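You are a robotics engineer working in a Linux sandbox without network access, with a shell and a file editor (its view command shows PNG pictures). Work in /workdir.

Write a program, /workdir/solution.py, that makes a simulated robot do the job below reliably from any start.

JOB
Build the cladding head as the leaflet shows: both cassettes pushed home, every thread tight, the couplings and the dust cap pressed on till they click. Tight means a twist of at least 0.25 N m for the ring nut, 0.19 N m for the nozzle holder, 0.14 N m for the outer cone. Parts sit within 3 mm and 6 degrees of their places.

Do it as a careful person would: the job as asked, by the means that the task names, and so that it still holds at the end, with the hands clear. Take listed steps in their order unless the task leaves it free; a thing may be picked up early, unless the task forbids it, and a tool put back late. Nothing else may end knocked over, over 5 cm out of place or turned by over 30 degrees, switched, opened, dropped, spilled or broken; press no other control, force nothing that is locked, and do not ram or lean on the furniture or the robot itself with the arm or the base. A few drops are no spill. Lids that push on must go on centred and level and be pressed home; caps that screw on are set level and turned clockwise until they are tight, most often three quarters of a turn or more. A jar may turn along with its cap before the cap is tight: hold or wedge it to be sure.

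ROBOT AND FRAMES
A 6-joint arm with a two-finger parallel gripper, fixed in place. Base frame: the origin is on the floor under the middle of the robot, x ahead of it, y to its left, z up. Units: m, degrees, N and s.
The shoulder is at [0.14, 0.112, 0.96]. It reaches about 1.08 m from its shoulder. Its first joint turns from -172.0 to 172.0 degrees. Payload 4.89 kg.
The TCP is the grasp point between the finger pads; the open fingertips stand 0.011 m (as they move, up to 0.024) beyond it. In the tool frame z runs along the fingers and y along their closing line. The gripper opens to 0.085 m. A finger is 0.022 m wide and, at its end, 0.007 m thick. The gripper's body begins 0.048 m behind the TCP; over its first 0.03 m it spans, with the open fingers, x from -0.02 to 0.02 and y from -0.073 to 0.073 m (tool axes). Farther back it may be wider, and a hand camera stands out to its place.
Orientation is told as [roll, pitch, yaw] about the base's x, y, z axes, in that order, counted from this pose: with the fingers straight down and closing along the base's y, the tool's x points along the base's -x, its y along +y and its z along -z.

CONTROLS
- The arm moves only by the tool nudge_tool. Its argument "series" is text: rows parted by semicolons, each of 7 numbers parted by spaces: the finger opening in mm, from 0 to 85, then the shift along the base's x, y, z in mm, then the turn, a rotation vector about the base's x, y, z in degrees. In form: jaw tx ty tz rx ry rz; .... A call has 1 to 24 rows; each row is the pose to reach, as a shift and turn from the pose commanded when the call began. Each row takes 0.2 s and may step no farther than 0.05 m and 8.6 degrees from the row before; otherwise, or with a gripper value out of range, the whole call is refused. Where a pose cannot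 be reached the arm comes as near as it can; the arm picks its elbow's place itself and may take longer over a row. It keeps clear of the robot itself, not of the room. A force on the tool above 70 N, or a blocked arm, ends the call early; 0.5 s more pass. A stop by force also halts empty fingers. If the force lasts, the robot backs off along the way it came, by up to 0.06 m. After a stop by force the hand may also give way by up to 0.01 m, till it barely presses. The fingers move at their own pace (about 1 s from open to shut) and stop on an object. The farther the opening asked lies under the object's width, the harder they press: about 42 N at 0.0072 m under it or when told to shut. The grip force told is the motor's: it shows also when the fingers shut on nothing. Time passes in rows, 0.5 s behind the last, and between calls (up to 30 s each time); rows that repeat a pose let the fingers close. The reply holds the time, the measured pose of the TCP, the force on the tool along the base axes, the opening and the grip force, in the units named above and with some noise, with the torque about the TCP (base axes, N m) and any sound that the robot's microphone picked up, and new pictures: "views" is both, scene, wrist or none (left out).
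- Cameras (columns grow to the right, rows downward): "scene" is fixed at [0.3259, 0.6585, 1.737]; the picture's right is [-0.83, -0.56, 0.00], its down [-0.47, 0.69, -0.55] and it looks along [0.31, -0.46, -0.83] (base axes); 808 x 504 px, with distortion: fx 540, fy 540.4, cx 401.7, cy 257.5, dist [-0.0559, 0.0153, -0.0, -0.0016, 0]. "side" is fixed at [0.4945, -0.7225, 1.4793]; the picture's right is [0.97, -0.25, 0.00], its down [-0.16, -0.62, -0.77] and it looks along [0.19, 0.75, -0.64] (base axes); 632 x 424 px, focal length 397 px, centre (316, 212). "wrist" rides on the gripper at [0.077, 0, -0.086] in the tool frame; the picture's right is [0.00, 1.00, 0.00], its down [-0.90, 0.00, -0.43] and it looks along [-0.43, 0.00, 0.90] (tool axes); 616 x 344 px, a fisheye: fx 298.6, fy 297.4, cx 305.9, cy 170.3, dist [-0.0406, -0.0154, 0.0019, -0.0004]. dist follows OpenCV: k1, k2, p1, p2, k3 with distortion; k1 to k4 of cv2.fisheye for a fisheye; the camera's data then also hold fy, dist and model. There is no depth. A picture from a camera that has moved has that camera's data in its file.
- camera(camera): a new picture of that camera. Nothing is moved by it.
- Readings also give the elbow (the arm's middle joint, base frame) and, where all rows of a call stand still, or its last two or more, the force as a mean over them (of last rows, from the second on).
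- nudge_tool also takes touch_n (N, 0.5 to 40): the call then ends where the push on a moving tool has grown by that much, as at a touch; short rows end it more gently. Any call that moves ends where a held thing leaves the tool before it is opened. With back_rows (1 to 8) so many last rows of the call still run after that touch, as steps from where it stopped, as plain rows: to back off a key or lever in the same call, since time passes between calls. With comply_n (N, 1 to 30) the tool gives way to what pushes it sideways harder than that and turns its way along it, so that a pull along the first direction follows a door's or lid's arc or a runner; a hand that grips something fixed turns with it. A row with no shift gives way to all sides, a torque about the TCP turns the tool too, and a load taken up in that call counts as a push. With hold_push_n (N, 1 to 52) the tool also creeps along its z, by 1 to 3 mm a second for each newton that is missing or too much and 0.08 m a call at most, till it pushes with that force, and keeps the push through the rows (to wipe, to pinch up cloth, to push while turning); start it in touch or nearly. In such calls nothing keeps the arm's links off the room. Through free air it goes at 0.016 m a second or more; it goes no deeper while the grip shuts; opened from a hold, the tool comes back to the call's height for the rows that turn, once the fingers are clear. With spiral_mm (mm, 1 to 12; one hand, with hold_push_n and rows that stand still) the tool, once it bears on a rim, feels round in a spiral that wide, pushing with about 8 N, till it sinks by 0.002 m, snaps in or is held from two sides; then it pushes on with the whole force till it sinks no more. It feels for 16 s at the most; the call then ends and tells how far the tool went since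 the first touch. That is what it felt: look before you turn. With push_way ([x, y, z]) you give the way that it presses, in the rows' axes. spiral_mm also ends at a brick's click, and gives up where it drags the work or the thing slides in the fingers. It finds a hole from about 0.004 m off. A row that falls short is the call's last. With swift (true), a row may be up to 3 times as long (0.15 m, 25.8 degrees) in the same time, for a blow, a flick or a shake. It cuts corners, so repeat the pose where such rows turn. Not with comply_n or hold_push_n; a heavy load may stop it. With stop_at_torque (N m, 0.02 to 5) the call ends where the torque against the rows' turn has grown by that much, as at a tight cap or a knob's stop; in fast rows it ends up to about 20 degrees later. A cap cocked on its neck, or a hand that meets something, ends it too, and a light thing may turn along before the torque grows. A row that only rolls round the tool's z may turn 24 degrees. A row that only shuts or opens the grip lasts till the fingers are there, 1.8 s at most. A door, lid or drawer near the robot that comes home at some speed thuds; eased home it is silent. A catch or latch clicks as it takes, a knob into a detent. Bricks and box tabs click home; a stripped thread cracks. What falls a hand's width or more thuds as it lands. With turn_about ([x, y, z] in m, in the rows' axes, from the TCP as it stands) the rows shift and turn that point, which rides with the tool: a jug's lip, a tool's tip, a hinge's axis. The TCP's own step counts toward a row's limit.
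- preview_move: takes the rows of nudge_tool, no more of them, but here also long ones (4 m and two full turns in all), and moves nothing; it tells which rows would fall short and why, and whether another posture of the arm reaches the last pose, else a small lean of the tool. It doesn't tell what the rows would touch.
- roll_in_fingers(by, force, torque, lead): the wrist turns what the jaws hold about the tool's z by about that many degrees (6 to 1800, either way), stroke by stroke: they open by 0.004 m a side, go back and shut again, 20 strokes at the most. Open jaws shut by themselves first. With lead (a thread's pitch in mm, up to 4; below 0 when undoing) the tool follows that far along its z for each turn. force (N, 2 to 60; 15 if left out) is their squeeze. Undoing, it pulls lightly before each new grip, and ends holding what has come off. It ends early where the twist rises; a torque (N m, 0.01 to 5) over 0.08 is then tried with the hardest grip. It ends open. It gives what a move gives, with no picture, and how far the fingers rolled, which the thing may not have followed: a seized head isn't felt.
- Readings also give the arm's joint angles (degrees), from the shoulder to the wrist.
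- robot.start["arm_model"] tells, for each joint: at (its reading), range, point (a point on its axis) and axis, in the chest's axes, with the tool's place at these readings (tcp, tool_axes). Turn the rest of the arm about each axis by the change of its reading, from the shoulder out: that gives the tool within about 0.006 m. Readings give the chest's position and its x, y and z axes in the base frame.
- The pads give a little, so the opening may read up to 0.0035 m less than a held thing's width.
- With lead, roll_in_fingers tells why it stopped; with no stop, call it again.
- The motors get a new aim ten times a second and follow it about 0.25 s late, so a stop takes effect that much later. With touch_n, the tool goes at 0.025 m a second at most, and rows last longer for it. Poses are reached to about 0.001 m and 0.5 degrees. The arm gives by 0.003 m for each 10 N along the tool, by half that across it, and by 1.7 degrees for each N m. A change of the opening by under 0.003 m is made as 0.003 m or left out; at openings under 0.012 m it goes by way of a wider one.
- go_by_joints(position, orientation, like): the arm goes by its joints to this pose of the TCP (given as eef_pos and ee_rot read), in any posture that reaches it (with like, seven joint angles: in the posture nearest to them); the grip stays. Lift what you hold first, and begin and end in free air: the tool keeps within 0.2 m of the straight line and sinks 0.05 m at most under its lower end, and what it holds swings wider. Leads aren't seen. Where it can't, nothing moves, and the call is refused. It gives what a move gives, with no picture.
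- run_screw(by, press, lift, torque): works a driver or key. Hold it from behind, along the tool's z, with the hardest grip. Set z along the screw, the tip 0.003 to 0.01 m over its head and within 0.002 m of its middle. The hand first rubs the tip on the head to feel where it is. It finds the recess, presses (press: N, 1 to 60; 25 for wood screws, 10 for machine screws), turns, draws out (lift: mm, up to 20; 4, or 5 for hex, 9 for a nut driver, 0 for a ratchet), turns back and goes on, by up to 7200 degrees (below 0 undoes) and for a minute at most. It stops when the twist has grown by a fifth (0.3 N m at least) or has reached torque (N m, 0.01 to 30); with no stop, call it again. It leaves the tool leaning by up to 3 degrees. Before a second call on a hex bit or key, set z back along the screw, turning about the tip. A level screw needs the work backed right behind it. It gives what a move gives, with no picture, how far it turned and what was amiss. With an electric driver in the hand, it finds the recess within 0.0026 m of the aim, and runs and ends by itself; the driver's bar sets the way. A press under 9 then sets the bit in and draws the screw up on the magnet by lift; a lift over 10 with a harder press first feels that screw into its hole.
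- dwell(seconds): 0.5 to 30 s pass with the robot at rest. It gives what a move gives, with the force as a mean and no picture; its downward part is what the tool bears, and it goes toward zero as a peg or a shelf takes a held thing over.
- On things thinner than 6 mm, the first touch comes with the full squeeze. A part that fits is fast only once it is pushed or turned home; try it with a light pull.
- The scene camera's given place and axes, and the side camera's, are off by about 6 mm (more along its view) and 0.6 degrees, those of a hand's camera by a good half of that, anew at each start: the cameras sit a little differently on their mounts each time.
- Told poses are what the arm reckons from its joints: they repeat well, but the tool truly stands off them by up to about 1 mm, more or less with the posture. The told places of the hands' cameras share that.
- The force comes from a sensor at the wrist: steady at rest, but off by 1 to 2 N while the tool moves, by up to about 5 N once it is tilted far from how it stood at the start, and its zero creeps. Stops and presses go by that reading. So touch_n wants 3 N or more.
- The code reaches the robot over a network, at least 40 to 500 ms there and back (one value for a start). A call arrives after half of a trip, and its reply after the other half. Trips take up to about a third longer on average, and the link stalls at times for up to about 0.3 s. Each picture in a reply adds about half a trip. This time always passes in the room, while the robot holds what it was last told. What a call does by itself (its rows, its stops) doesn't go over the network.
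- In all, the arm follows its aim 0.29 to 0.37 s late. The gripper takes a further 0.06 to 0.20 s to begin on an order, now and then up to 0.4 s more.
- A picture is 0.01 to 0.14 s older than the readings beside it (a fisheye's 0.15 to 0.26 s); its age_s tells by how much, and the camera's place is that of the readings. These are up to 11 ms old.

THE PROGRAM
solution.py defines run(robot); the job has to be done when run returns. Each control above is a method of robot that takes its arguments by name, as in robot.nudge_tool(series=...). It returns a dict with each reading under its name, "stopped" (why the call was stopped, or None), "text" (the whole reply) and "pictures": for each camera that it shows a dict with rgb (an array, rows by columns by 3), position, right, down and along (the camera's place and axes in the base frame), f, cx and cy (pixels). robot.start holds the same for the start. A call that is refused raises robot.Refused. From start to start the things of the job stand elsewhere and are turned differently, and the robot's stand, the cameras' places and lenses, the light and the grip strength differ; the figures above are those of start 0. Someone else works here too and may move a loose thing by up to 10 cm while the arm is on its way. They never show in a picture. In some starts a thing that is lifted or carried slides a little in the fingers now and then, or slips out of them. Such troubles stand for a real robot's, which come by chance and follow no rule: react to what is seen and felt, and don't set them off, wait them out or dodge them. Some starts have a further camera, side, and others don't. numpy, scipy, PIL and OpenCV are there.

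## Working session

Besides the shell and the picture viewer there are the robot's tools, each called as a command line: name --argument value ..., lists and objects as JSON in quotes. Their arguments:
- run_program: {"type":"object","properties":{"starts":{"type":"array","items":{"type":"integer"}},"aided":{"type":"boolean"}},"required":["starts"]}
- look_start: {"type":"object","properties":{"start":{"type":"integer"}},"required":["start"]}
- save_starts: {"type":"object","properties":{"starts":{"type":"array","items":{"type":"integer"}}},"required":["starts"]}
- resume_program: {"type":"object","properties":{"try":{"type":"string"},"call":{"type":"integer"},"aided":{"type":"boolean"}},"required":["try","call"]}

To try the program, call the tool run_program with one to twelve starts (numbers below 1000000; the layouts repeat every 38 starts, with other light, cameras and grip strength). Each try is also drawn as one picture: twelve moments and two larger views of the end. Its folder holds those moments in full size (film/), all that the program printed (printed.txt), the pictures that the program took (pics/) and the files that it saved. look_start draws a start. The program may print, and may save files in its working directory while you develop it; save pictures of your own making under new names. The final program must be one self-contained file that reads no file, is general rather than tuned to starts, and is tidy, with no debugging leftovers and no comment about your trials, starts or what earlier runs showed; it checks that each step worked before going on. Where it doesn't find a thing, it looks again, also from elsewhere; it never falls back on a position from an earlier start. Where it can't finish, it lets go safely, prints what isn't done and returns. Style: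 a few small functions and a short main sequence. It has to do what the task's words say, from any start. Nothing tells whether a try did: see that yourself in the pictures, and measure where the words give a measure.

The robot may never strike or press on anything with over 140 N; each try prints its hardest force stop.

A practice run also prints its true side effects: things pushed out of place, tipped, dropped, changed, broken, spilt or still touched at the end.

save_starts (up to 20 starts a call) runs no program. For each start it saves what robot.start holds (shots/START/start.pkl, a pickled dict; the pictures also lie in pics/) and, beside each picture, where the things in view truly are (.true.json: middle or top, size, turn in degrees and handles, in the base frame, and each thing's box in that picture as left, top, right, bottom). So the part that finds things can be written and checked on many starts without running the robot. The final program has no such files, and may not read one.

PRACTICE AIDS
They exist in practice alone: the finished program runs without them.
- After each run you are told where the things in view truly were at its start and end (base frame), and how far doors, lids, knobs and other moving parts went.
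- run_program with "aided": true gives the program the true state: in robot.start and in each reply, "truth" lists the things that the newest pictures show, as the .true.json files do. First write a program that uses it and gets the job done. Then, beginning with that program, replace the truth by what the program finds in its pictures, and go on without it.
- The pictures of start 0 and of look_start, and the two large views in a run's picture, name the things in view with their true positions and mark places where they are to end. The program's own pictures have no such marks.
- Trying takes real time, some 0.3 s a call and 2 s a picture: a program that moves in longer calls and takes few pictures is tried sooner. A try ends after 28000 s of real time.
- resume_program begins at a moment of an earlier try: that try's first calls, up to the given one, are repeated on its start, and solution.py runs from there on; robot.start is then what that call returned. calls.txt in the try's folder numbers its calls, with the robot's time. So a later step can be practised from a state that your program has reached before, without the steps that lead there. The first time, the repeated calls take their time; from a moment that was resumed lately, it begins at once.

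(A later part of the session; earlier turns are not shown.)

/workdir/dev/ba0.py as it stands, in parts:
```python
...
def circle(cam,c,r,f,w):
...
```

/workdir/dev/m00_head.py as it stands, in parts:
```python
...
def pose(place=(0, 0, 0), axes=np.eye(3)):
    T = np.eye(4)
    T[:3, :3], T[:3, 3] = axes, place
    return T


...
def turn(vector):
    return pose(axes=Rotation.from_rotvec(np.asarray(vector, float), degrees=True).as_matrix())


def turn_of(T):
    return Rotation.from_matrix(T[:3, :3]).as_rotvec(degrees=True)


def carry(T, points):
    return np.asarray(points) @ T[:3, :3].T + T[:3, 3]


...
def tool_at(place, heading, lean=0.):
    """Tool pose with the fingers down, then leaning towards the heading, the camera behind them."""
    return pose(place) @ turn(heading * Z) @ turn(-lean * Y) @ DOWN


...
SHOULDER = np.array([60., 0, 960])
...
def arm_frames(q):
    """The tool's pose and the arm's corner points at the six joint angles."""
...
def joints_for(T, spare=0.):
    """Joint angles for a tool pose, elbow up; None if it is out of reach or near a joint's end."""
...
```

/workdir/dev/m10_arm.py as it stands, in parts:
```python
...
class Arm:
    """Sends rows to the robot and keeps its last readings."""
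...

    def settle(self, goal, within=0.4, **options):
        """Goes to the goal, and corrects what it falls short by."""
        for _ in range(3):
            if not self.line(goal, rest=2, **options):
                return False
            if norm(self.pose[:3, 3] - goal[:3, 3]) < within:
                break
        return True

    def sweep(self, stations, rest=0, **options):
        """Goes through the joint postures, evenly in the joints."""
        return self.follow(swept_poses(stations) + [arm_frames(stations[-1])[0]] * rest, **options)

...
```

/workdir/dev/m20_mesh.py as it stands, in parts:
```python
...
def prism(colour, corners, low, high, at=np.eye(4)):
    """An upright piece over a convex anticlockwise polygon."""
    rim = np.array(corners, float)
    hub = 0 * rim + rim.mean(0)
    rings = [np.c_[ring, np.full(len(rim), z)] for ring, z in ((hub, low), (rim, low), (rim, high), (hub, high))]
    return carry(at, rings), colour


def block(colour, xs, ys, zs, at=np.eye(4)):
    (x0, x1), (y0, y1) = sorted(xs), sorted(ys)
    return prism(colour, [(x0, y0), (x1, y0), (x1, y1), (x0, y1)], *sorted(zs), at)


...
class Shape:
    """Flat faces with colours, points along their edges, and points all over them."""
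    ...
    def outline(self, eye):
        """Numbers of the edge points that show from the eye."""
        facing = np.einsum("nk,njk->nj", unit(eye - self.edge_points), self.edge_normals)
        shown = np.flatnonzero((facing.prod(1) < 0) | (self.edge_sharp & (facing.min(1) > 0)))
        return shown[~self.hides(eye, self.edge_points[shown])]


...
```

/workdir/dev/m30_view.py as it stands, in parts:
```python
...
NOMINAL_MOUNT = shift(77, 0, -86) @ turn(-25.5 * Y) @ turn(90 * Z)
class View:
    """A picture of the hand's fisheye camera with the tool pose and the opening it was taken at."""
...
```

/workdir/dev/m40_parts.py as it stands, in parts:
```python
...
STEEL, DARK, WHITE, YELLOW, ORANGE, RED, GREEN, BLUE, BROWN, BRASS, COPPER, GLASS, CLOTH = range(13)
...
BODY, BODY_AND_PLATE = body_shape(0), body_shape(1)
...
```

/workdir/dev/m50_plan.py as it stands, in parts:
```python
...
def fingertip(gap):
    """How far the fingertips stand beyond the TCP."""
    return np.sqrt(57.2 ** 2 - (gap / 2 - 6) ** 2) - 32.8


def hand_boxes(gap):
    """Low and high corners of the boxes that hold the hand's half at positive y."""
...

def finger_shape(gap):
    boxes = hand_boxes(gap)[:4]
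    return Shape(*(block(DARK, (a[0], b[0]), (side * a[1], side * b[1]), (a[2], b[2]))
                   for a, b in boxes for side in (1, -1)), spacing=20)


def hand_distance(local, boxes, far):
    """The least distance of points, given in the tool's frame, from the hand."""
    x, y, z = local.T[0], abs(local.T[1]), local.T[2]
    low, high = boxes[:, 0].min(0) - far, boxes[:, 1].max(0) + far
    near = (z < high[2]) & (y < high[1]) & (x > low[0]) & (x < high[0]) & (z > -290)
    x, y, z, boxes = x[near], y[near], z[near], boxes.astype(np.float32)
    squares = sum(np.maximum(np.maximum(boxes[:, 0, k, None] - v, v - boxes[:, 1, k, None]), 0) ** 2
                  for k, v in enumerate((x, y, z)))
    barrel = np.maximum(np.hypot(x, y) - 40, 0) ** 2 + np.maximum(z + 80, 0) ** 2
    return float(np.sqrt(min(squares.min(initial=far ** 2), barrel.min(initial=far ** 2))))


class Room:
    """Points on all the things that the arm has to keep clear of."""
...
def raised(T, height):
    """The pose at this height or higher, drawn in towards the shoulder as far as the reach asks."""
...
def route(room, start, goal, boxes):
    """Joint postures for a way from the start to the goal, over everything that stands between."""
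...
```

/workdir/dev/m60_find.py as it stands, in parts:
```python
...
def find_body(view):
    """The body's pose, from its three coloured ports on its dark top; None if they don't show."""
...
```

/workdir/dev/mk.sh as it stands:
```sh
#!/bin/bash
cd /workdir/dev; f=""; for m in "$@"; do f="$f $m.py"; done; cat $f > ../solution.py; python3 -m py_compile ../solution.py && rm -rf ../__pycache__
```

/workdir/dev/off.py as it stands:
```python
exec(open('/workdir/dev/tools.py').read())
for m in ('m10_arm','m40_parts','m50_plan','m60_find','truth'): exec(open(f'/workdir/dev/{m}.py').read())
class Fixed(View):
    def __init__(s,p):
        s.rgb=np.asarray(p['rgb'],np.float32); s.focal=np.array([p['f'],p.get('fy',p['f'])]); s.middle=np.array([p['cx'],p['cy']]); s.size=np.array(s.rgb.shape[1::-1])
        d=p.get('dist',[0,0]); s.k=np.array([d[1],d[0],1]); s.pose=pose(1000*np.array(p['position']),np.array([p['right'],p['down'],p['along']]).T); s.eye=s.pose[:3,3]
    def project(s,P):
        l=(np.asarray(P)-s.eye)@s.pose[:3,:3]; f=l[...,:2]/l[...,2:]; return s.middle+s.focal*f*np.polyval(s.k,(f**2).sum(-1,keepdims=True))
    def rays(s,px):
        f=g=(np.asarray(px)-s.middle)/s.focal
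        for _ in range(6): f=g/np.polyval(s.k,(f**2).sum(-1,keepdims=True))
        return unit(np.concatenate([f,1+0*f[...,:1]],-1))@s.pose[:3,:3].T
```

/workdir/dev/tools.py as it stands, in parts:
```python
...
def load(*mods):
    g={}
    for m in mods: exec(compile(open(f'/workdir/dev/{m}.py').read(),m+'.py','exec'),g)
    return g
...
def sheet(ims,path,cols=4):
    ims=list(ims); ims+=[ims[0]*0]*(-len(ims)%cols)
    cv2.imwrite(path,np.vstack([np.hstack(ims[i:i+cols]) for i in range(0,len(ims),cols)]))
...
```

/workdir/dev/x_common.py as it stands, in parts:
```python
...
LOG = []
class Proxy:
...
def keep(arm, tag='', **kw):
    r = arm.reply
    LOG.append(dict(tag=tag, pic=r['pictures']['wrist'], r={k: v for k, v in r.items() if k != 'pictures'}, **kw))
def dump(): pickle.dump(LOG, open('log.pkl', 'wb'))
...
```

View /workdir/start0/pics/000_scene.png

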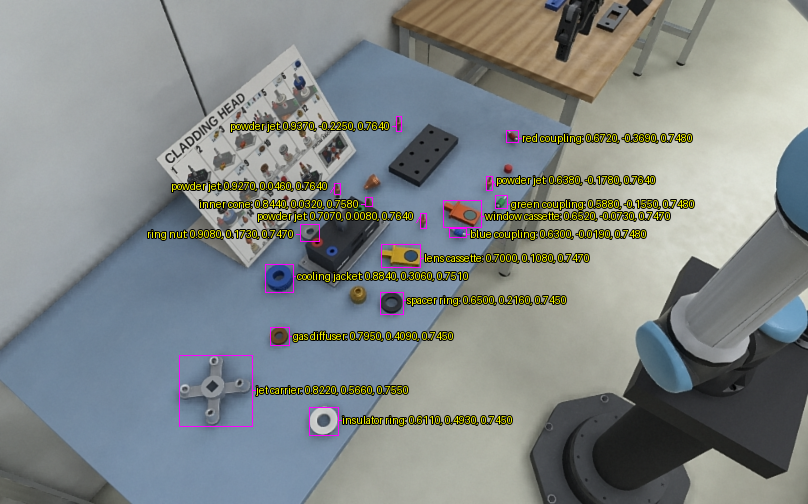

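View /workdir/start0/pics/000_wrist.png

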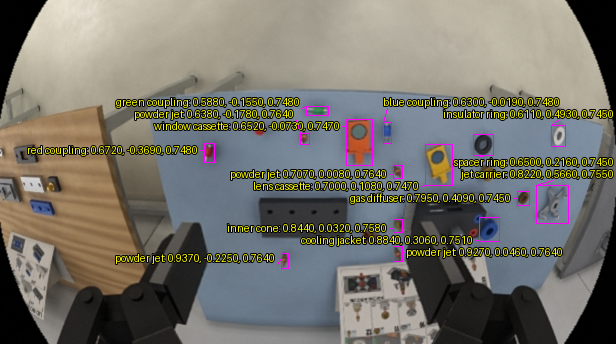

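```bash
cd /workdir/dev; cat tools.py | head -40; cat > /tmp/t1.py <<'E'
exec(open('/workdir/dev/off.py').read())
import pickle
class R: pass
for n in (0,1,5,9,14,22,30,38,76,1004):
    s=pickle.load(open(f'/workdir/shots/{n}/start.pkl','rb')); r=R(); r.start=s; a=Arm(r); p=s['pictures']['wrist']
    C=pose(1000*np.array(p['position']),np.array([p['right'],p['down'],p['along']]).T); M=inv(a.pose)@C
    print(n,M[:3,3].round(1),turn_of(inv(NOMINAL_MOUNT)@M).round(2),p['rgb'].shape,round(p['f']),p.get('model'),s['ee_rot'],np.round(a.joints))
E
python3 /tmp/t1.py; ls -la --time-style=full-iso ../runs/015_start0 ../runs/014_start0| head -30; tail -2 ../runs/015_start0/calls.txt | cut -c1-200
```

```text
import pickle,sys,time,json,glob
def load(*mods):
    g={}
    for m in mods: exec(compile(open(f'/workdir/dev/{m}.py').read(),m+'.py','exec'),g)
    return g
globals().update({k:v for k,v in load('m00_head','m20_mesh','m30_view').items() if not k.startswith('__')})
from scipy.spatial import cKDTree
np.set_printoptions(precision=2,suppress=True,linewidth=190)
def crop(view,items,centre,half,size=400,gain=1.0):
    "upright close-up with the edges of items [(shape,T)] drawn in"
    d=unit(centre-view.eye); r=unit(np.cross(d,view.pose[:3,1])); u=np.cross(r,d)
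    g=np.linspace(-half,half,size); A,B=np.meshgrid(g,-g)
    im=np.clip(sample(view.rgb,view.project(centre+A[...,None]*r+B[...,None]*u))*gain,0,255).astype(np.uint8)[...,::-1].copy()
    for k,(sh,T) in enumerate(items):
        P=carry(T,sh.edge_points[sh.outline(carry(inv(T),view.eye))])-view.eye
        P=P[P@d>1]; P=P*(norm(centre-view.eye)/(P@d))[:,None]
        for x,y in zip(P@r,P@u): cv2.circle(im,(int(round(((x+half)/(2*half)*(size-1))*4)),int(round(((half-y)/(2*half)*(size-1))*4))),3,[(0,255,0),(255,0,255),(0,255,255)][k%3],-1,cv2.LINE_AA,2)
    return im
def sheet(ims,path,cols=4):
    ims=list(ims); ims+=[ims[0]*0]*(-len(ims)%cols)
    cv2.imwrite(path,np.vstack([np.hstack(ims[i:i+cols]) for i in range(0,len(ims),cols)]))
def fit_dims(make,dims,insts,slack,rounds=(3,2,1.5,1,1,1),sig=1.0,free=None):
    "insts: [[T,views]]; refines dims and poses together"
    names=list(free or dims); d0=dict(dims); dims=dict(dims); nd=len(names); steps=np.zeros((len(insts),6))
    for reach in rounds:
        sh=make(**dims); alts=[make(**{**dims,n:dims[n]+0.1}) for n in names]
        N=nd+6*len(insts); H=np.zeros((N,N)); b=np.zeros(N)
        H[:nd,:nd]+=np.eye(nd)/sig**2; b[:nd]-=np.array([dims[n]-d0[n] for n in names])/sig**2
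        for i,(T,views) in enumerate(insts):
            s=slice(nd+6*i,nd+6*i+6); F=1/np.maximum(slack,1e-3)**2; H[s,s]+=np.diag(F); b[s]-=F*steps[i]
            for v in views:
                P,g,f,l,st=edge_terms(sh,T,v,reach)
                if not len(P): continue
                J=np.zeros((len(P),N)); J[:,s]=motion_rows(P,g,pose(carry(T,sh.centre)))
                own=carry(inv(T),P); i0=cKDTree(sh.edge_points).query(own)[1]; key=np.c_[own,3*sh.edge_normals[i0].reshape(-1,6)]
                for k,a in enumerate(alts):
                    j=cKDTree(np.c_[a.edge_points,3*a.edge_normals.reshape(-1,6)]).query(key)[1]
                    J[:,k]=np.clip((((a.edge_points[j]-own)@T[:3,:3].T)*g).sum(1)/0.1,-8,8)
                W=J.T*edge_weights(f,l,st,reach*1.5); H+=W@J; b+=W@f
        x=np.linalg.solve(H,b)
0 [ 77.   -1.3 -86.1] [-0.13 -0.07  0.05] (344, 616, 3) 299 fisheye [0.0, -0.1, 0.0] [-36.  -0.  82.  82.  90. -36.]
1 [ 77.4  -1.4 -86.4] [-0.    0.09  0.01] (344, 616, 3) 299 fisheye [-0.1, 0.0, 0.0] [-41.  -1.  94.  93.  90. -41.]
5 [ 78.    1.1 -86.2] [ 0.13 -0.01 -0.02] (344, 616, 3) 299 fisheye [-0.1, -0.1, 0.1] [-6. -4. 90. 86. 90. -6.]
9 [ 78.   -0.4 -86.1] [ 0.01 -0.09 -0.03] (344, 616, 3) 299 fisheye [0.0, 0.0, 0.0] [59.  1. 92. 94. 90. 59.]
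14 [ 76.4  -1.  -86.2] [-0.06  0.06 -0.1 ] (344, 616, 3) 299 fisheye [0.0, 0.1, 0.0] [-14.  -1.  84.  83.  90. -14.]
22 [ 77.7   0.7 -86.2] [ 0.04  0.06 -0.07] (344, 616, 3) 299 fisheye [0.0, 0.0, 0.0] [50. -7. 91. 84. 90. 50.]
30 [ 75.6   0.3 -86.2] [-0.01 -0.06 -0.03] (344, 616, 3) 299 fisheye [0.1, 0.1, 0.1] [-36.   6.  88.  94.  90. -36.]
38 [ 77.9  -0.4 -86.2] [-0.07  0.    0.01] (344, 616, 3) 299 fisheye [-0.1, 0.1, 0.2] [-7. -1. 93. 92. 90. -7.]
76 [ 75.3   0.4 -86.2] [-0.02 -0.02 -0.01] (344, 616, 3) 299 fisheye [0.0, 0.0, 0.1] [-54.   2.  95.  97.  90. -54.]
1004 [ 76.2  -0.9 -86.4] [ 0.03 -0.04 -0.02] (344, 616, 3) 299 fisheye [0.0, 0.0, 0.1] [-23.  -1.  88.  86.  90. -23.]
../runs/014_start0:
total 1196
drwxr-xr-x  4 agent agent    4096 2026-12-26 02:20:45.955571125 +0000 .
drwxr-xr-x 14 agent agent    4096 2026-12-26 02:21:23.747572931 +0000 ..
-rw-r--r--  1 agent agent    5459 1970-01-01 00:00:00.000000000 +0000 calls.txt
drwxr-xr-x  2 agent agent    4096 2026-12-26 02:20:45.943571124 +0000 film
-rw-r--r--  1 agent agent 1147287 1970-01-01 00:00:00.000000000 +0000 film.png
drwxr-xr-x  2 agent agent    4096 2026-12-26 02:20:31.383840218 +0000 pics
-rw-r--r--  1 agent agent    1059 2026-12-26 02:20:31.387570428 +0000 printed.txt
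-rw-r--r--  1 agent agent   44360 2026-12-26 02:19:06.156832820 +0000 solution.py

../runs/015_start0:
total 30928
drwxr-xr-x  4 agent agent     4096 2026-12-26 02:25:19.567584205 +0000 .
drwxr-xr-x 14 agent agent     4096 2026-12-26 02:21:23.747572931 +0000 ..
-rw-r--r--  1 agent agent     8546 1970-01-01 00:00:00.000000000 +0000 calls.txt
drwxr-xr-x  2 agent agent     4096 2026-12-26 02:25:19.551584204 +0000 film
-rw-r--r--  1 agent agent  1473450 1970-01-01 00:00:00.000000000 +0000 film.png
-rw-r--r--  1 agent agent 25585226 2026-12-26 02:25:01.011583318 +0000 log.pkl
drwxr-xr-x  2 agent agent     4096 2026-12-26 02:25:00.964317904 +0000 pics
-rw-r--r--  1 agent agent    10660 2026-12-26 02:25:01.001318719 +0000 printed.txt
-rw-r--r--  1 agent agent  2242543 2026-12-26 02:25:01.075583321 +0000 sheet0.png
-rw-r--r--  1 agent agent  2194744 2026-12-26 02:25:01.131583324 +0000 sheet1.png
-rw-r--r--  1 agent agent    46792 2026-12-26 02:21:23.755796198 +0000 solution.py
-rw-r--r--  1 agent agent     4078 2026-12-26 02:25:01.001318719 +0000 state_cap.pkl
-rw-r--r--  1 agent agent     4078 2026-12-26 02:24:55.510512027 +0000 state_cap_down.pkl
-rw-r--r--  1 agent agent     4078 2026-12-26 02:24:54.882593121 +0000 state_cap_pre.pkl
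-rw-r--r--  1 agent agent     4077 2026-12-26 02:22:19.222914451 +0000 state_holder.pkl
-rw-r--r--  1 agent agent     4077 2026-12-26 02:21:33.232317219 +0000 state_holder_pre.pkl
-rw-r--r--  1 agent agent     4077 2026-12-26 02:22:07.871056085 +0000 state_holder_rolled.pkl
370 1372.7 s nudge_tool
371 1374.9 s nudge_tool
```

```bash
cd /workdir/dev; cat > /tmp/t2.py <<'E'
exec(open('/workdir/dev/off.py').read())
class R: pass
M0=np.load('/workdir/dev/M0.npy')
def views(path):
    out=[]
    for e in pickle.load(open(path,'rb')):
        r=R(); r.start=e['r']; a=Arm(r); v=View(e['pic'],a.pose,a.gap,M0); v.tag=e['tag']; out.append(v)
    return out
V=views('/workdir/runs/015_start0/log.pkl')+views('/workdir/runs/010_start0/log.pkl')+views('/workdir/runs/009_start0/log.pkl')
print([(i,v.tag,round(v.gap)) for i,v in enumerate(V)])
pickle.dump([(v.rgb.astype(np.uint8),v.gap,v.tag) for v in V],open('/tmp/fv.pkl','wb'))
E
python3 /tmp/t2.py
```

```text
[(0, 'holder_hover', 48), (1, 'holder_held', 34), (2, 'holder_held', 34), (3, 'done', 51), (4, 'done', 51), (5, 'inner_hover', 30), (6, 'inner_held', 16), (7, 'inner_held', 16), (8, 'done', 26), (9, 'outer_hover', 44), (10, 'outer_held', 30), (11, 'staged', 44), (12, 'outer_hover', 44), (13, 'outer_held', 30), (14, 'staged', 44), (15, 'outer_hover', 44), (16, 'outer_held', 30), (17, 'outer_held', 30), (18, 'done', 45), (19, 'done', 45), (20, 'j0_hover', 28), (21, 'j0_held', 14), (22, 'j0_held', 14), (23, 'done', 24), (24, 'j1_hover', 29), (25, 'j1_held', 14), (26, 'j1_held', 14), (27, 'done', 24), (28, 'j2_hover', 29), (29, 'j2_held', 14), (30, 'j2_held', 14), (31, 'done', 24), (32, 'j3_hover', 28), (33, 'j3_held', 14), (34, 'j3_held', 14), (35, 'done', 24), (36, 'cap_hover', 34), (37, 'cap_held', 20), (38, 'cap_held', 20), (39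, 'done', 34), (40, 'red_hover', 30), (41, 'red_held', 16), (42, 'red_held', 16), (43, 'done', 25), (44, 'done', 60), (45, 'blue_hover', 30), (46, 'blue_held', 16), (47, 'blue_held', 16), (48, 'done', 24), (49, 'done', 61), (50, 'green_hover', 30), (51, 'green_held', 16), (52, 'green_held', 16), (53, 'done', 24), (54, 'done', 60), (55, 'insul_hover', 66), (56, 'insul_held', 52), (57, 'insul_held', 52), (58, 'done', 61), (59, 'jacket_hover', 70), (60, 'jacket_held', 56), (61, 'jacket_held', 56), (62, 'done', 65), (63, 'spacer_hover', 60), (64, 'spacer_held', 46), (65, 'spacer_held', 46), (66, 'done', 54), (67, 'lens_hover', 27), (68, 'lens_held', 14), (69, 'staged', 28), (70, 'lens_hover', 28), (71, 'lens_held', 14), (72, 'lens_held', 14), (73, 'lens_held', 14), (74, 'done', 24), (75, 'window_hover', 28), (76, 'window_held', 14), (77, 'window_held', 14), (78, 'window_held', 14), (79, 'window_held', 14), (80, 'done', 24)]
```

```bash
cd /workdir/dev; cat > /tmp/t2b.py <<'E'
exec(open('/tmp/t2.py').read().split('print([')[0])
def hand_shape(gap):
    t,h=fingertip(gap),gap/2
    side=[block(DARK,(-11,11),(h,h+7.5),(t-38,t)), block(DARK,(-9,9),(h,h+14),(t-38,t-8)), block(DARK,(-12,12),(h,h+37),(t-75,t-38))]
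    link=prism(DARK,[(6,-83),(19,-83),(h+13,t-36),(h,t-36)],-20,20,pose(axes=np.array([Y,Z,X]).T))
    pcs=side+[link]
    return Shape(*pcs,*[(carry(turn(180*Z),g),c) for g,c in pcs],block(DARK,(-20,20),(-40,40),(-95,-70)),spacing=3)
ims=[]
for i in (67,21,5,0,59,56):
    v=V[i]; im=np.clip((v.rgb/255)**0.6*255,0,255).astype(np.uint8)[...,::-1].copy(); sh=hand_shape(v.gap)
    P=carry(v.tool,sh.edge_points[sh.outline(carry(inv(v.tool),v.eye))])
    for x,y in v.project(P): cv2.circle(im,(int(x),int(y)),1,(0,255,0),-1)
    ims.append(im)
sheet(ims,'/workdir/v/a.png',2)
E
python3 /tmp/t2b.py
```

```text
(no output)
```

View /workdir/v/a.png

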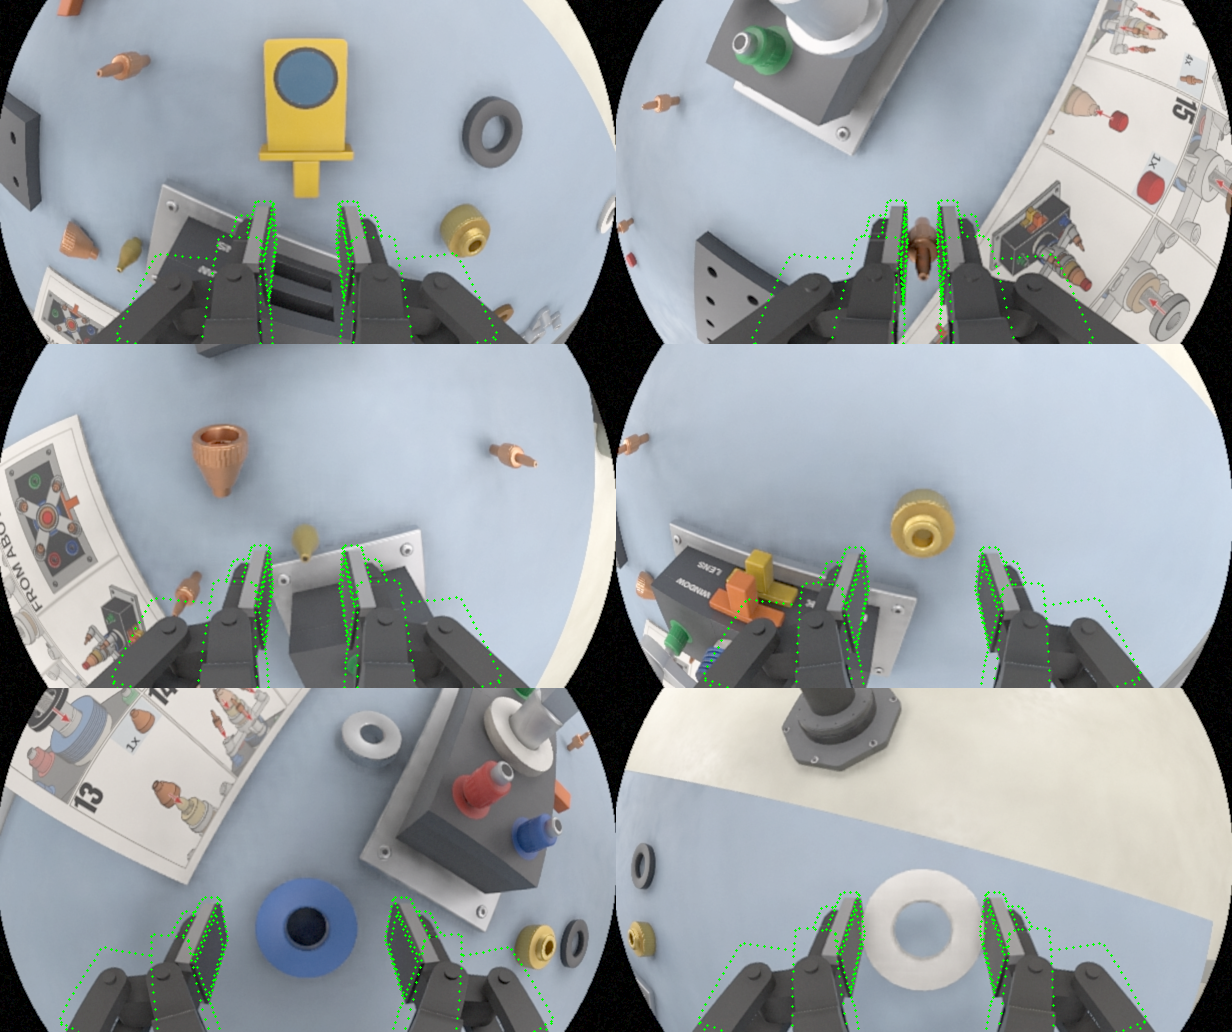

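```bash
cd /workdir/dev; python3 - <<'E'
s=open('m50_plan.py').read()
a=s.index('def finger_shape'); b=s.index('def hand_distance')
s=s[:a]+'''def hand_shape(gap):
    """The hand as its own camera sees it."""
    boxes, t, h = hand_boxes(gap), fingertip(gap), gap / 2
    half = [block(DARK, *box.T) for box in boxes[[0, 1, 3]]]
    half.append(prism(DARK, [(6, -83), (19, -83), (h + 13, t - 36), (h, t - 36)], -20, 20, pose(axes=np.c_[Y, Z, X])))
    return Shape(*half, *((carry(turn(180 * Z), grid), colour) for grid, colour in half), spacing=30)


finger_shape = hand_shape


'''+s[b:]
open('m50_plan.py','w').write(s)
s=open('m10_arm.py').read()
a=s.index('    def settle'); b=s.index('    def sweep')
open('m10_arm.py','w').write(s[:a]+s[b:])
E
cat > x8.py <<'E'

def run(robot):
    robot=Proxy(robot); a=Arm(robot); mount=NOMINAL_MOUNT
    def shot(tag): keep(a,tag); return View(a.reply['pictures']['wrist'],a.pose,a.gap,mount)
    try:
        body=None
        for az in (0,-50,50,-100,100):
            T=tool_at(SHOULDER+520*turn(az*Z)[:3,0]+230*Z,az,12)
            a.sweep([joints_for(a.aim,-8),joints_for(T)],jaw=85,rest=3,views='wrist'); body=find_body(shot('search'))
            if body is not None: break
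        y,s=np.meshgrid(np.arange(-280,281,10.),np.arange(0,301,10.)); leaf=np.c_[110+s.ravel()*.5,y.ravel(),s.ravel()*.866]
        room=Room(np.vstack([carry(body,BODY_AND_PLATE.skin),carry(body,leaf)]))
        def go(T,tag):
            q=raised(T,0)
            if q is None: print('no',tag); return
            a.sweep(route(room,a.aim,arm_frames(q)[0],hand_boxes(85)),rest=3,views='wrist'); return shot(tag)
        for x,ys in ((-215,(-400,-135,135,400)),(45,(400,-400))):
            for y in ys: go(body@tool_at((x,y,254),0),'survey')
        for h in (-130,-65,0,65,130):
            go(body@turn(h*Z)@tool_at((-20,0,215),0),'body')
        print(len(LOG),a.reply['clock'])
    finally:
        dump()
E
./mk.sh m00_head m10_arm m20_mesh m30_view m40_parts m50_plan m60_find x_common x8
```

```text
(no output)
```

run_program --starts '[1,4,6,14,15,22,23,30]'

```text
start 1: the program ran to its end; ended at 48 s after 14 calls; force stops 0; side effects: none; picture: runs/016_start1/film.png
truly, at the start (base frame, m): lens cassette middle [0.603, -0.181, 0.747], turned -7.0 degrees; window cassette middle [0.627, -0.59, 0.747], turned -69.0 degrees; insulator ring middle [0.673, -0.104, 0.745], turned 172.0 degrees; cooling jacket middle [0.748, -0.159, 0.751], turned -169.0 degrees; spacer ring middle [0.892, -0.258, 0.745], turned 12.0 degrees; jet carrier middle [0.956, -0.051, 0.755], turned -21.0 degrees; gas diffuser middle [0.721, -0.487, 0.745], turned -90.0 degrees; inner cone middle [0.555, -0.493, 0.758], turned -25.0 degrees; powder jet middle [0.566, -0.695, 0.764], turned 136.0 degrees; powder jet middle [0.468, -0.399, 0.764], turned 107.0 degrees; powder jet middle [0.502, -0.471, 0.764], turned 13.0 degrees; powder jet middle [0.445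, -0.36, 0.764], turned 152.0 degrees; blue coupling middle [0.538, -0.756, 0.748], turned -41.0 degrees; red coupling middle [0.523, -0.606, 0.748], turned 167.0 degrees; green coupling middle [0.348, -0.509, 0.748], turned -99.0 degrees; ring nut middle [0.805, -0.33, 0.747], turned -32.0 degrees
truly, at the end (base frame, m): lens cassette middle [0.603, -0.181, 0.747], turned -7.0 degrees; window cassette middle [0.627, -0.59, 0.747], turned -69.0 degrees; insulator ring middle [0.673, -0.104, 0.745], turned 172.0 degrees; cooling jacket middle [0.748, -0.159, 0.751], turned -169.0 degrees; spacer ring middle [0.892, -0.258, 0.745], turned 12.0 degrees; jet carrier middle [0.956, -0.051, 0.755], turned -21.0 degrees; gas diffuser middle [0.721, -0.487, 0.745], turned -90.0 degrees; inner cone middle [0.555, -0.493, 0.758], turned -25.0 degrees; powder jet middle [0.566, -0.695, 0.764], turned 136.0 degrees; powder jet middle [0.468, -0.399, 0.764], turned 107.0 degrees; powder jet middle [0.502, -0.471, 0.764], turned 13.0 degrees; powder jet middle [0.445, -0.36, 0.764], turned 152.0 degrees; blue coupling middle [0.538, -0.756, 0.748], turned -41.0 degrees; red coupling middle [0.523, -0.606, 0.748], turned 167.0 degrees; green coupling middle [0.348, -0.509, 0.748], turned -99.0 degrees; ring nut middle [0.805, -0.33, 0.747], turned -32.0 degrees
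12 47.9

start 4: the program ran to its end; ended at 44 s after 13 calls; force stops 0; side effects: none; picture: runs/016_start4/film.png
truly, at the start (base frame, m): lens cassette middle [0.673, 0.305, 0.747], turned 158.0 degrees; window cassette middle [0.877, 0.118, 0.747], turned -4.0 degrees; insulator ring middle [0.659, 0.524, 0.745], turned 3.0 degrees; cooling jacket middle [0.875, 0.297, 0.751], turned 48.0 degrees; spacer ring middle [0.646, 0.626, 0.745], turned 172.0 degrees; jet carrier middle [0.625, 0.748, 0.755], turned -24.0 degrees; gas diffuser middle [0.857, 0.441, 0.745], turned -16.0 degrees; inner cone middle [0.64, 0.046, 0.772], turned -24.0 degrees; powder jet middle [0.605, -0.048, 0.764], turned -22.0 degrees; powder jet middle [0.994, 0.061, 0.764], turned -104.0 degrees; powder jet middle [0.693, 0.185, 0.764], turned 81.0 degrees; powder jet middle [0.619, -0.141, 0.764], turned 27.0 degrees; blue coupling middle [0.906, 0.202, 0.748], turned 63.0 degrees; red coupling middle [0.823, 0.116, 0.748], turned -97.0 degrees; green coupling middle [0.661, -0.006, 0.748], turned -161.0 degrees; ring nut middle [0.7, 0.133, 0.747], turned 114.0 degrees
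truly, at the end (base frame, m): lens cassette middle [0.673, 0.305, 0.747], turned 158.0 degrees; window cassette middle [0.877, 0.118, 0.747], turned -4.0 degrees; insulator ring middle [0.659, 0.524, 0.745], turned 3.0 degrees; cooling jacket middle [0.875, 0.297, 0.751], turned 48.0 degrees; spacer ring middle [0.646, 0.626, 0.745], turned 172.0 degrees; jet carrier middle [0.625, 0.748, 0.755], turned -24.0 degrees; gas diffuser middle [0.857, 0.441, 0.745], turned -16.0 degrees; inner cone middle [0.64, 0.046, 0.772], turned -24.0 degrees; powder jet middle [0.605, -0.048, 0.764], turned -22.0 degrees; powder jet middle [0.994, 0.061, 0.764], turned -104.0 degrees; powder jet middle [0.693, 0.185, 0.764], turned 81.0 degrees; powder jet middle [0.619, -0.141, 0.764], turned 27.0 degrees; blue coupling middle [0.906, 0.202, 0.748], turned 63.0 degrees; red coupling middle [0.823, 0.116, 0.748], turned -97.0 degrees; green coupling middle [0.661, -0.006, 0.748], turned -161.0 degrees; ring nut middle [0.7, 0.133, 0.747], turned 114.0 degrees
no survey
11 43.7

start 6: the program ran to its end; ended at 44 s after 13 calls; force stops 0; side effects: none; picture: runs/016_start6/film.png
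truly, at the start (base frame, m): lens cassette middle [0.819, 0.44, 0.747], turned 58.0 degrees; window cassette middle [0.603, 0.396, 0.747], turned -51.0 degrees; insulator ring middle [0.625, 0.23, 0.745], turned 23.0 degrees; cooling jacket middle [0.891, 0.254, 0.751], turned -120.0 degrees; spacer ring middle [0.559, 0.712, 0.745], turned -6.0 degrees; jet carrier middle [0.695, 0.619, 0.755], turned -3.0 degrees; gas diffuser middle [0.875, 0.351, 0.745], turned -106.0 degrees; inner cone middle [0.675, -0.004, 0.758], turned 13.0 degrees; powder jet middle [0.539, -0.115, 0.764], turned -11.0 degrees; powder jet middle [0.921, 0.116, 0.764], turned 7.0 degrees; powder jet middle [0.998, -0.098, 0.764], turned -63.0 degrees; powder jet middle [0.578, 0.027, 0.764], turned -165.0 degrees; blue coupling middle [0.722, 0.148, 0.748], turned 88.0 degrees; red coupling middle [0.71, 0.239, 0.75], turned 143.0 degrees; green coupling middle [0.555, 0.156, 0.748], turned -71.0 degrees; ring nut middle [0.592, 0.576, 0.747], turned -108.0 degrees
truly, at the end (base frame, m): lens cassette middle [0.819, 0.44, 0.747], turned 58.0 degrees; window cassette middle [0.603, 0.396, 0.747], turned -51.0 degrees; insulator ring middle [0.625, 0.23, 0.745], turned 23.0 degrees; cooling jacket middle [0.891, 0.254, 0.751], turned -120.0 degrees; spacer ring middle [0.559, 0.712, 0.745], turned -6.0 degrees; jet carrier middle [0.695, 0.619, 0.755], turned -3.0 degrees; gas diffuser middle [0.875, 0.351, 0.745], turned -106.0 degrees; inner cone middle [0.675, -0.004, 0.758], turned 13.0 degrees; powder jet middle [0.539, -0.115, 0.764], turned -11.0 degrees; powder jet middle [0.921, 0.116, 0.764], turned 7.0 degrees; powder jet middle [0.998, -0.098, 0.764], turned -63.0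 degrees; powder jet middle [0.578, 0.027, 0.764], turned -165.0 degrees; blue coupling middle [0.722, 0.148, 0.748], turned 88.0 degrees; red coupling middle [0.71, 0.239, 0.75], turned 143.0 degrees; green coupling middle [0.555, 0.156, 0.748], turned -71.0 degrees; ring nut middle [0.592, 0.576, 0.747], turned -108.0 degrees
no survey
11 44.1

start 14: the program ran to its end; ended at 43 s after 13 calls; force stops 0; side effects: none; picture: runs/016_start14/film.png
truly, at the start (base frame, m): lens cassette middle [0.642, 0.219, 0.747], turned -165.0 degrees; window cassette middle [0.597, 0.354, 0.747], turned -159.0 degrees; insulator ring middle [0.932, 0.442, 0.745], turned -168.0 degrees; cooling jacket middle [0.894, 0.295, 0.751], turned -152.0 degrees; spacer ring middle [0.748, 0.389, 0.745], turned 10.0 degrees; jet carrier middle [0.794, 0.579, 0.755], turned 60.0 degrees; gas diffuser middle [0.679, 0.386, 0.745], turned 4.0 degrees; inner cone middle [0.761, -0.212, 0.758], turned -29.0 degrees; powder jet middle [0.54, 0.158, 0.764], turned -50.0 degrees; powder jet middle [0.625, -0.081, 0.764], turned -15.0 degrees; powder jet middle [0.726, -0.107, 0.764], turned 25.0 degrees; powder jet middle [0.837, -0.001, 0.769], turned 35.0 degrees; blue coupling middle [0.657, -0.028, 0.748], turned 126.0 degrees; red coupling middle [0.772, 0.085, 0.748], turned 140.0 degrees; green coupling middle [0.823, -0.204, 0.748], turned 0.0 degrees; ring nut middle [0.636, 0.6, 0.747], turned 156.0 degrees
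truly, at the end (base frame, m): lens cassette middle [0.642, 0.219, 0.747], turned -165.0 degrees; window cassette middle [0.597, 0.354, 0.747], turned -159.0 degrees; insulator ring middle [0.932, 0.442, 0.745], turned -168.0 degrees; cooling jacket middle [0.894, 0.295, 0.751], turned -152.0 degrees; spacer ring middle [0.748, 0.389, 0.745], turned 10.0 degrees; jet carrier middle [0.794, 0.579, 0.755], turned 60.0 degrees; gas diffuser middle [0.679, 0.386, 0.745], turned 4.0 degrees; inner cone middle [0.761, -0.212, 0.758], turned -29.0 degrees; powder jet middle [0.54, 0.158, 0.764], turned -50.0 degrees; powder jet middle [0.625, -0.081, 0.764], turned -15.0 degrees; powder jet middle [0.726, -0.107, 0.764], turned 25.0 degrees; powder jet middle [0.837, -0.001, 0.769], turned 35.0 degrees; blue coupling middle [0.657, -0.028, 0.748], turned 126.0 degrees; red coupling middle [0.772, 0.085, 0.748], turned 140.0 degrees; green coupling middle [0.823, -0.204, 0.748], turned 0.0 degrees; ring nut middle [0.636, 0.6, 0.747], turned 156.0 degrees
no survey
11 43.1

start 15: the program ran to its end; ended at 51 s after 14 calls; force stops 0; side effects: none; picture: runs/016_start15/film.png
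truly, at the start (base frame, m): lens cassette middle [0.569, 0.517, 0.747], turned -86.0 degrees; window cassette middle [0.534, -0.117, 0.747], turned -170.0 degrees; insulator ring middle [0.47, 0.163, 0.745], turned -68.0 degrees; cooling jacket middle [0.645, 0.402, 0.751], turned 11.0 degrees; spacer ring middle [0.654, 0.724, 0.745], turned -95.0 degrees; jet carrier middle [0.777, 0.636, 0.755], turned -77.0 degrees; gas diffuser middle [0.786, 0.291, 0.745], turned 86.0 degrees; inner cone middle [0.466, -0.147, 0.747], turned -135.0 degrees; powder jet middle [0.832, 0.188, 0.764], turned -34.0 degrees; powder jet middle [0.79, 0.073, 0.764], turned -47.0 degrees; powder jet middle [0.915, 0.032, 0.764], turned -10.0 degrees; powder jet middle [0.763, 0.109, 0.764], turned 153.0 degrees; blue coupling middle [0.799, -0.15, 0.748], turned -70.0 degrees; red coupling middle [0.526, 0.048, 0.748], turned 110.0 degrees; green coupling middle [0.478, 0.026, 0.748], turned -61.0 degrees; ring nut middle [0.519, 0.269, 0.747], turned -172.0 degrees
truly, at the end (base frame, m): lens cassette middle [0.569, 0.517, 0.747], turned -86.0 degrees; window cassette middle [0.534, -0.117, 0.747], turned -170.0 degrees; insulator ring middle [0.47, 0.163, 0.745], turned -68.0 degrees; cooling jacket middle [0.645, 0.402, 0.751], turned 11.0 degrees; spacer ring middle [0.654, 0.724, 0.745], turned -95.0 degrees; jet carrier middle [0.777, 0.636, 0.755], turned -77.0 degrees; gas diffuser middle [0.786, 0.291, 0.745], turned 86.0 degrees; inner cone middle [0.466, -0.147, 0.747], turned -135.0 degrees; powder jet middle [0.832, 0.188, 0.764], turned -34.0 degrees; powder jet middle [0.79, 0.073, 0.764], turned -47.0 degrees; powder jet middle [0.915, 0.032, 0.764], turned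 -10.0 degrees; powder jet middle [0.763, 0.109, 0.764], turned 153.0 degrees; blue coupling middle [0.799, -0.15, 0.748], turned -70.0 degrees; red coupling middle [0.526, 0.048, 0.748], turned 110.0 degrees; green coupling middle [0.478, 0.026, 0.748], turned -61.0 degrees; ring nut middle [0.519, 0.269, 0.747], turned -172.0 degrees
12 50.5

start 22: the program ran to its end; ended at 48 s after 12 calls; force stops 0; side effects: none; picture: runs/016_start22/film.png
truly, at the start (base frame, m): lens cassette middle [0.655, 0.456, 0.747], turned 102.0 degrees; window cassette middle [0.642, 0.119, 0.747], turned -83.0 degrees; insulator ring middle [0.601, 0.648, 0.745], turned -126.0 degrees; cooling jacket middle [0.811, 0.488, 0.751], turned -140.0 degrees; spacer ring middle [0.701, 0.631, 0.745], turned -171.0 degrees; jet carrier middle [0.758, 0.76, 0.755], turned 104.0 degrees; gas diffuser middle [0.752, 0.396, 0.745], turned -23.0 degrees; inner cone middle [0.569, -0.09, 0.758], turned -31.0 degrees; powder jet middle [0.64, -0.06, 0.764], turned 11.0 degrees; powder jet middle [0.734, -0.104, 0.747], turned 101.0 degrees; powder jet middle [0.965, 0.255, 0.764], turned 145.0 degrees; powder jet middle [0.936, 0.128, 0.764], turned -4.0 degrees; blue coupling middle [0.938, 0.199, 0.748], turned -44.0 degrees; red coupling middle [0.663, 0.046, 0.748], turned 175.0 degrees; green coupling middle [1.017, -0.092, 0.748], turned 44.0 degrees; ring nut middle [0.951, 0.331, 0.747], turned 15.0 degrees
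truly, at the end (base frame, m): lens cassette middle [0.655, 0.456, 0.747], turned 102.0 degrees; window cassette middle [0.642, 0.119, 0.747], turned -83.0 degrees; insulator ring middle [0.601, 0.648, 0.745], turned -126.0 degrees; cooling jacket middle [0.811, 0.488, 0.751], turned -140.0 degrees; spacer ring middle [0.701, 0.631, 0.745], turned -171.0 degrees; jet carrier middle [0.758, 0.76, 0.755], turned 104.0 degrees; gas diffuser middle [0.752, 0.396, 0.745], turned -23.0 degrees; inner cone middle [0.569, -0.09, 0.758], turned -31.0 degrees; powder jet middle [0.64, -0.06, 0.764], turned 11.0 degrees; powder jet middle [0.734, -0.104, 0.747], turned 101.0 degrees; powder jet middle [0.965, 0.255, 0.764], turned 145.0 degrees; powder jet middle [0.936, 0.128, 0.764], turned -4.0 degrees; blue coupling middle [0.938, 0.199, 0.748], turned -44.0 degrees; red coupling middle [0.663, 0.046, 0.748], turned 175.0 degrees; green coupling middle [1.017, -0.092, 0.748], turned 44.0 degrees; ring nut middle [0.951, 0.331, 0.747], turned 15.0 degrees
no survey
11 47.6

start 23: the program ran to its end; ended at 46 s after 13 calls; force stops 0; side effects: none; picture: runs/016_start23/film.png
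truly, at the start (base frame, m): lens cassette middle [0.788, 0.449, 0.747], turned 100.0 degrees; window cassette middle [0.88, 0.289, 0.747], turned -9.0 degrees; insulator ring middle [0.565, 0.65, 0.745], turned 105.0 degrees; cooling jacket middle [0.879, 0.412, 0.751], turned 179.0 degrees; spacer ring middle [0.641, 0.662, 0.745], turned -10.0 degrees; jet carrier middle [0.655, 0.543, 0.755], turned -88.0 degrees; gas diffuser middle [0.849, 0.162, 0.745], turned 147.0 degrees; inner cone middle [0.821, 0.108, 0.758], turned 0.0 degrees; powder jet middle [0.586, 0.309, 0.764], turned -167.0 degrees; powder jet middle [0.877, -0.055, 0.764], turned -23.0 degrees; powder jet middle [0.876, 0.08, 0.764], turned 89.0 degrees; powder jet middle [0.65, 0.004, 0.764], turned -8.0 degrees; blue coupling middle [0.573, -0.006, 0.748], turned 16.0 degrees; red coupling middle [0.644, -0.05, 0.748], turned -153.0 degrees; green coupling middle [0.651, 0.216, 0.748], turned -107.0 degrees; ring nut middle [0.695, 0.378, 0.747], turned -95.0 degrees
truly, at the end (base frame, m): lens cassette middle [0.788, 0.449, 0.747], turned 100.0 degrees; window cassette middle [0.88, 0.289, 0.747], turned -9.0 degrees; insulator ring middle [0.565, 0.65, 0.745], turned 105.0 degrees; cooling jacket middle [0.879, 0.412, 0.751], turned 179.0 degrees; spacer ring middle [0.641, 0.662, 0.745], turned -10.0 degrees; jet carrier middle [0.655, 0.543, 0.755], turned -88.0 degrees; gas diffuser middle [0.849, 0.162, 0.745], turned 147.0 degrees; inner cone middle [0.821, 0.108, 0.758], turned 0.0 degrees; powder jet middle [0.586, 0.309, 0.764], turned -167.0 degrees; powder jet middle [0.877, -0.055, 0.764], turned -23.0 degrees; powder jet middle [0.876, 0.08, 0.764], turned 89.0 degrees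; powder jet middle [0.65, 0.004, 0.764], turned -8.0 degrees; blue coupling middle [0.573, -0.006, 0.748], turned 16.0 degrees; red coupling middle [0.644, -0.05, 0.748], turned -153.0 degrees; green coupling middle [0.651, 0.216, 0.748], turned -107.0 degrees; ring nut middle [0.695, 0.378, 0.747], turned -95.0 degrees
no survey
11 45.4

start 30: the program ran to its end; ended at 45 s after 13 calls; force stops 0; side effects: none; picture: runs/016_start30/film.png
truly, at the start (base frame, m): lens cassette middle [0.652, 0.621, 0.747], turned -77.0 degrees; window cassette middle [0.619, -0.009, 0.747], turned 55.0 degrees; insulator ring middle [0.626, 0.534, 0.745], turned -68.0 degrees; cooling jacket middle [0.669, 0.094, 0.751], turned -25.0 degrees; spacer ring middle [0.689, 0.392, 0.745], turned 172.0 degrees; jet carrier middle [0.882, 0.491, 0.755], turned 50.0 degrees; gas diffuser middle [0.784, 0.359, 0.745], turned -90.0 degrees; inner cone middle [0.883, -0.205, 0.758], turned -161.0 degrees; powder jet middle [0.857, -0.198, 0.747], turned 139.0 degrees; powder jet middle [0.67, 0.183, 0.764], turned 175.0 degrees; powder jet middle [0.739, -0.037, 0.764], turned -66.0 degrees; powder jet middle [0.613, -0.264, 0.764], turned -126.0 degrees; blue coupling middle [0.947, -0.087, 0.748], turned -2.0 degrees; red coupling middle [0.815, -0.355, 0.748], turned 68.0 degrees; green coupling middle [0.75, 0.022, 0.748], turned -23.0 degrees; ring nut middle [0.517, 0.297, 0.747], turned -10.0 degrees
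truly, at the end (base frame, m): lens cassette middle [0.652, 0.621, 0.747], turned -77.0 degrees; window cassette middle [0.619, -0.009, 0.747], turned 55.0 degrees; insulator ring middle [0.626, 0.534, 0.745], turned -68.0 degrees; cooling jacket middle [0.669, 0.094, 0.751], turned -25.0 degrees; spacer ring middle [0.689, 0.392, 0.745], turned 172.0 degrees; jet carrier middle [0.882, 0.491, 0.755], turned 50.0 degrees; gas diffuser middle [0.784, 0.359, 0.745], turned -90.0 degrees; inner cone middle [0.883, -0.205, 0.758], turned -161.0 degrees; powder jet middle [0.857, -0.198, 0.747], turned 139.0 degrees; powder jet middle [0.67, 0.183, 0.764], turned 175.0 degrees; powder jet middle [0.739, -0.037, 0.764], turned -66.0 degrees; powder jet middle [0.613, -0.264, 0.764], turned -126.0 degrees; blue coupling middle [0.947, -0.087, 0.748], turned -2.0 degrees; red coupling middle [0.815, -0.355, 0.748], turned 68.0 degrees; green coupling middle [0.75, 0.022, 0.748], turned -23.0 degrees; ring nut middle [0.517, 0.297, 0.747], turned -10.0 degrees
12 45.2
```

```bash
cd /workdir/dev; cat >> off.py <<'E'
class R_: pass
def logviews(path,mount=NOMINAL_MOUNT):
    out=[]
    for e in pickle.load(open(path,'rb')):
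        r=R_(); r.start=e['r']; a=Arm(r); v=View(e['pic'],a.pose,a.gap,mount); v.tag=e['tag']; v.e=e; out.append(v)
    return out
def bgr(v): return np.clip(v.rgb,0,255).astype(np.uint8)[...,::-1].copy()
STARTS=(1,4,6,14,15,22,23,30)
E
cat > /tmp/t3.py <<'E'
exec(open('/workdir/dev/off.py').read())
ims=[]
for n in STARTS:
    V=logviews(f'/workdir/runs/016_start{n}/log.pkl'); S=[v for v in V if v.tag=='survey']
    ims.append(bgr(S[2]))
sheet(ims,'/workdir/v/a.png',2)
E
python3 /tmp/t3.py
```

```text
(no output)
```

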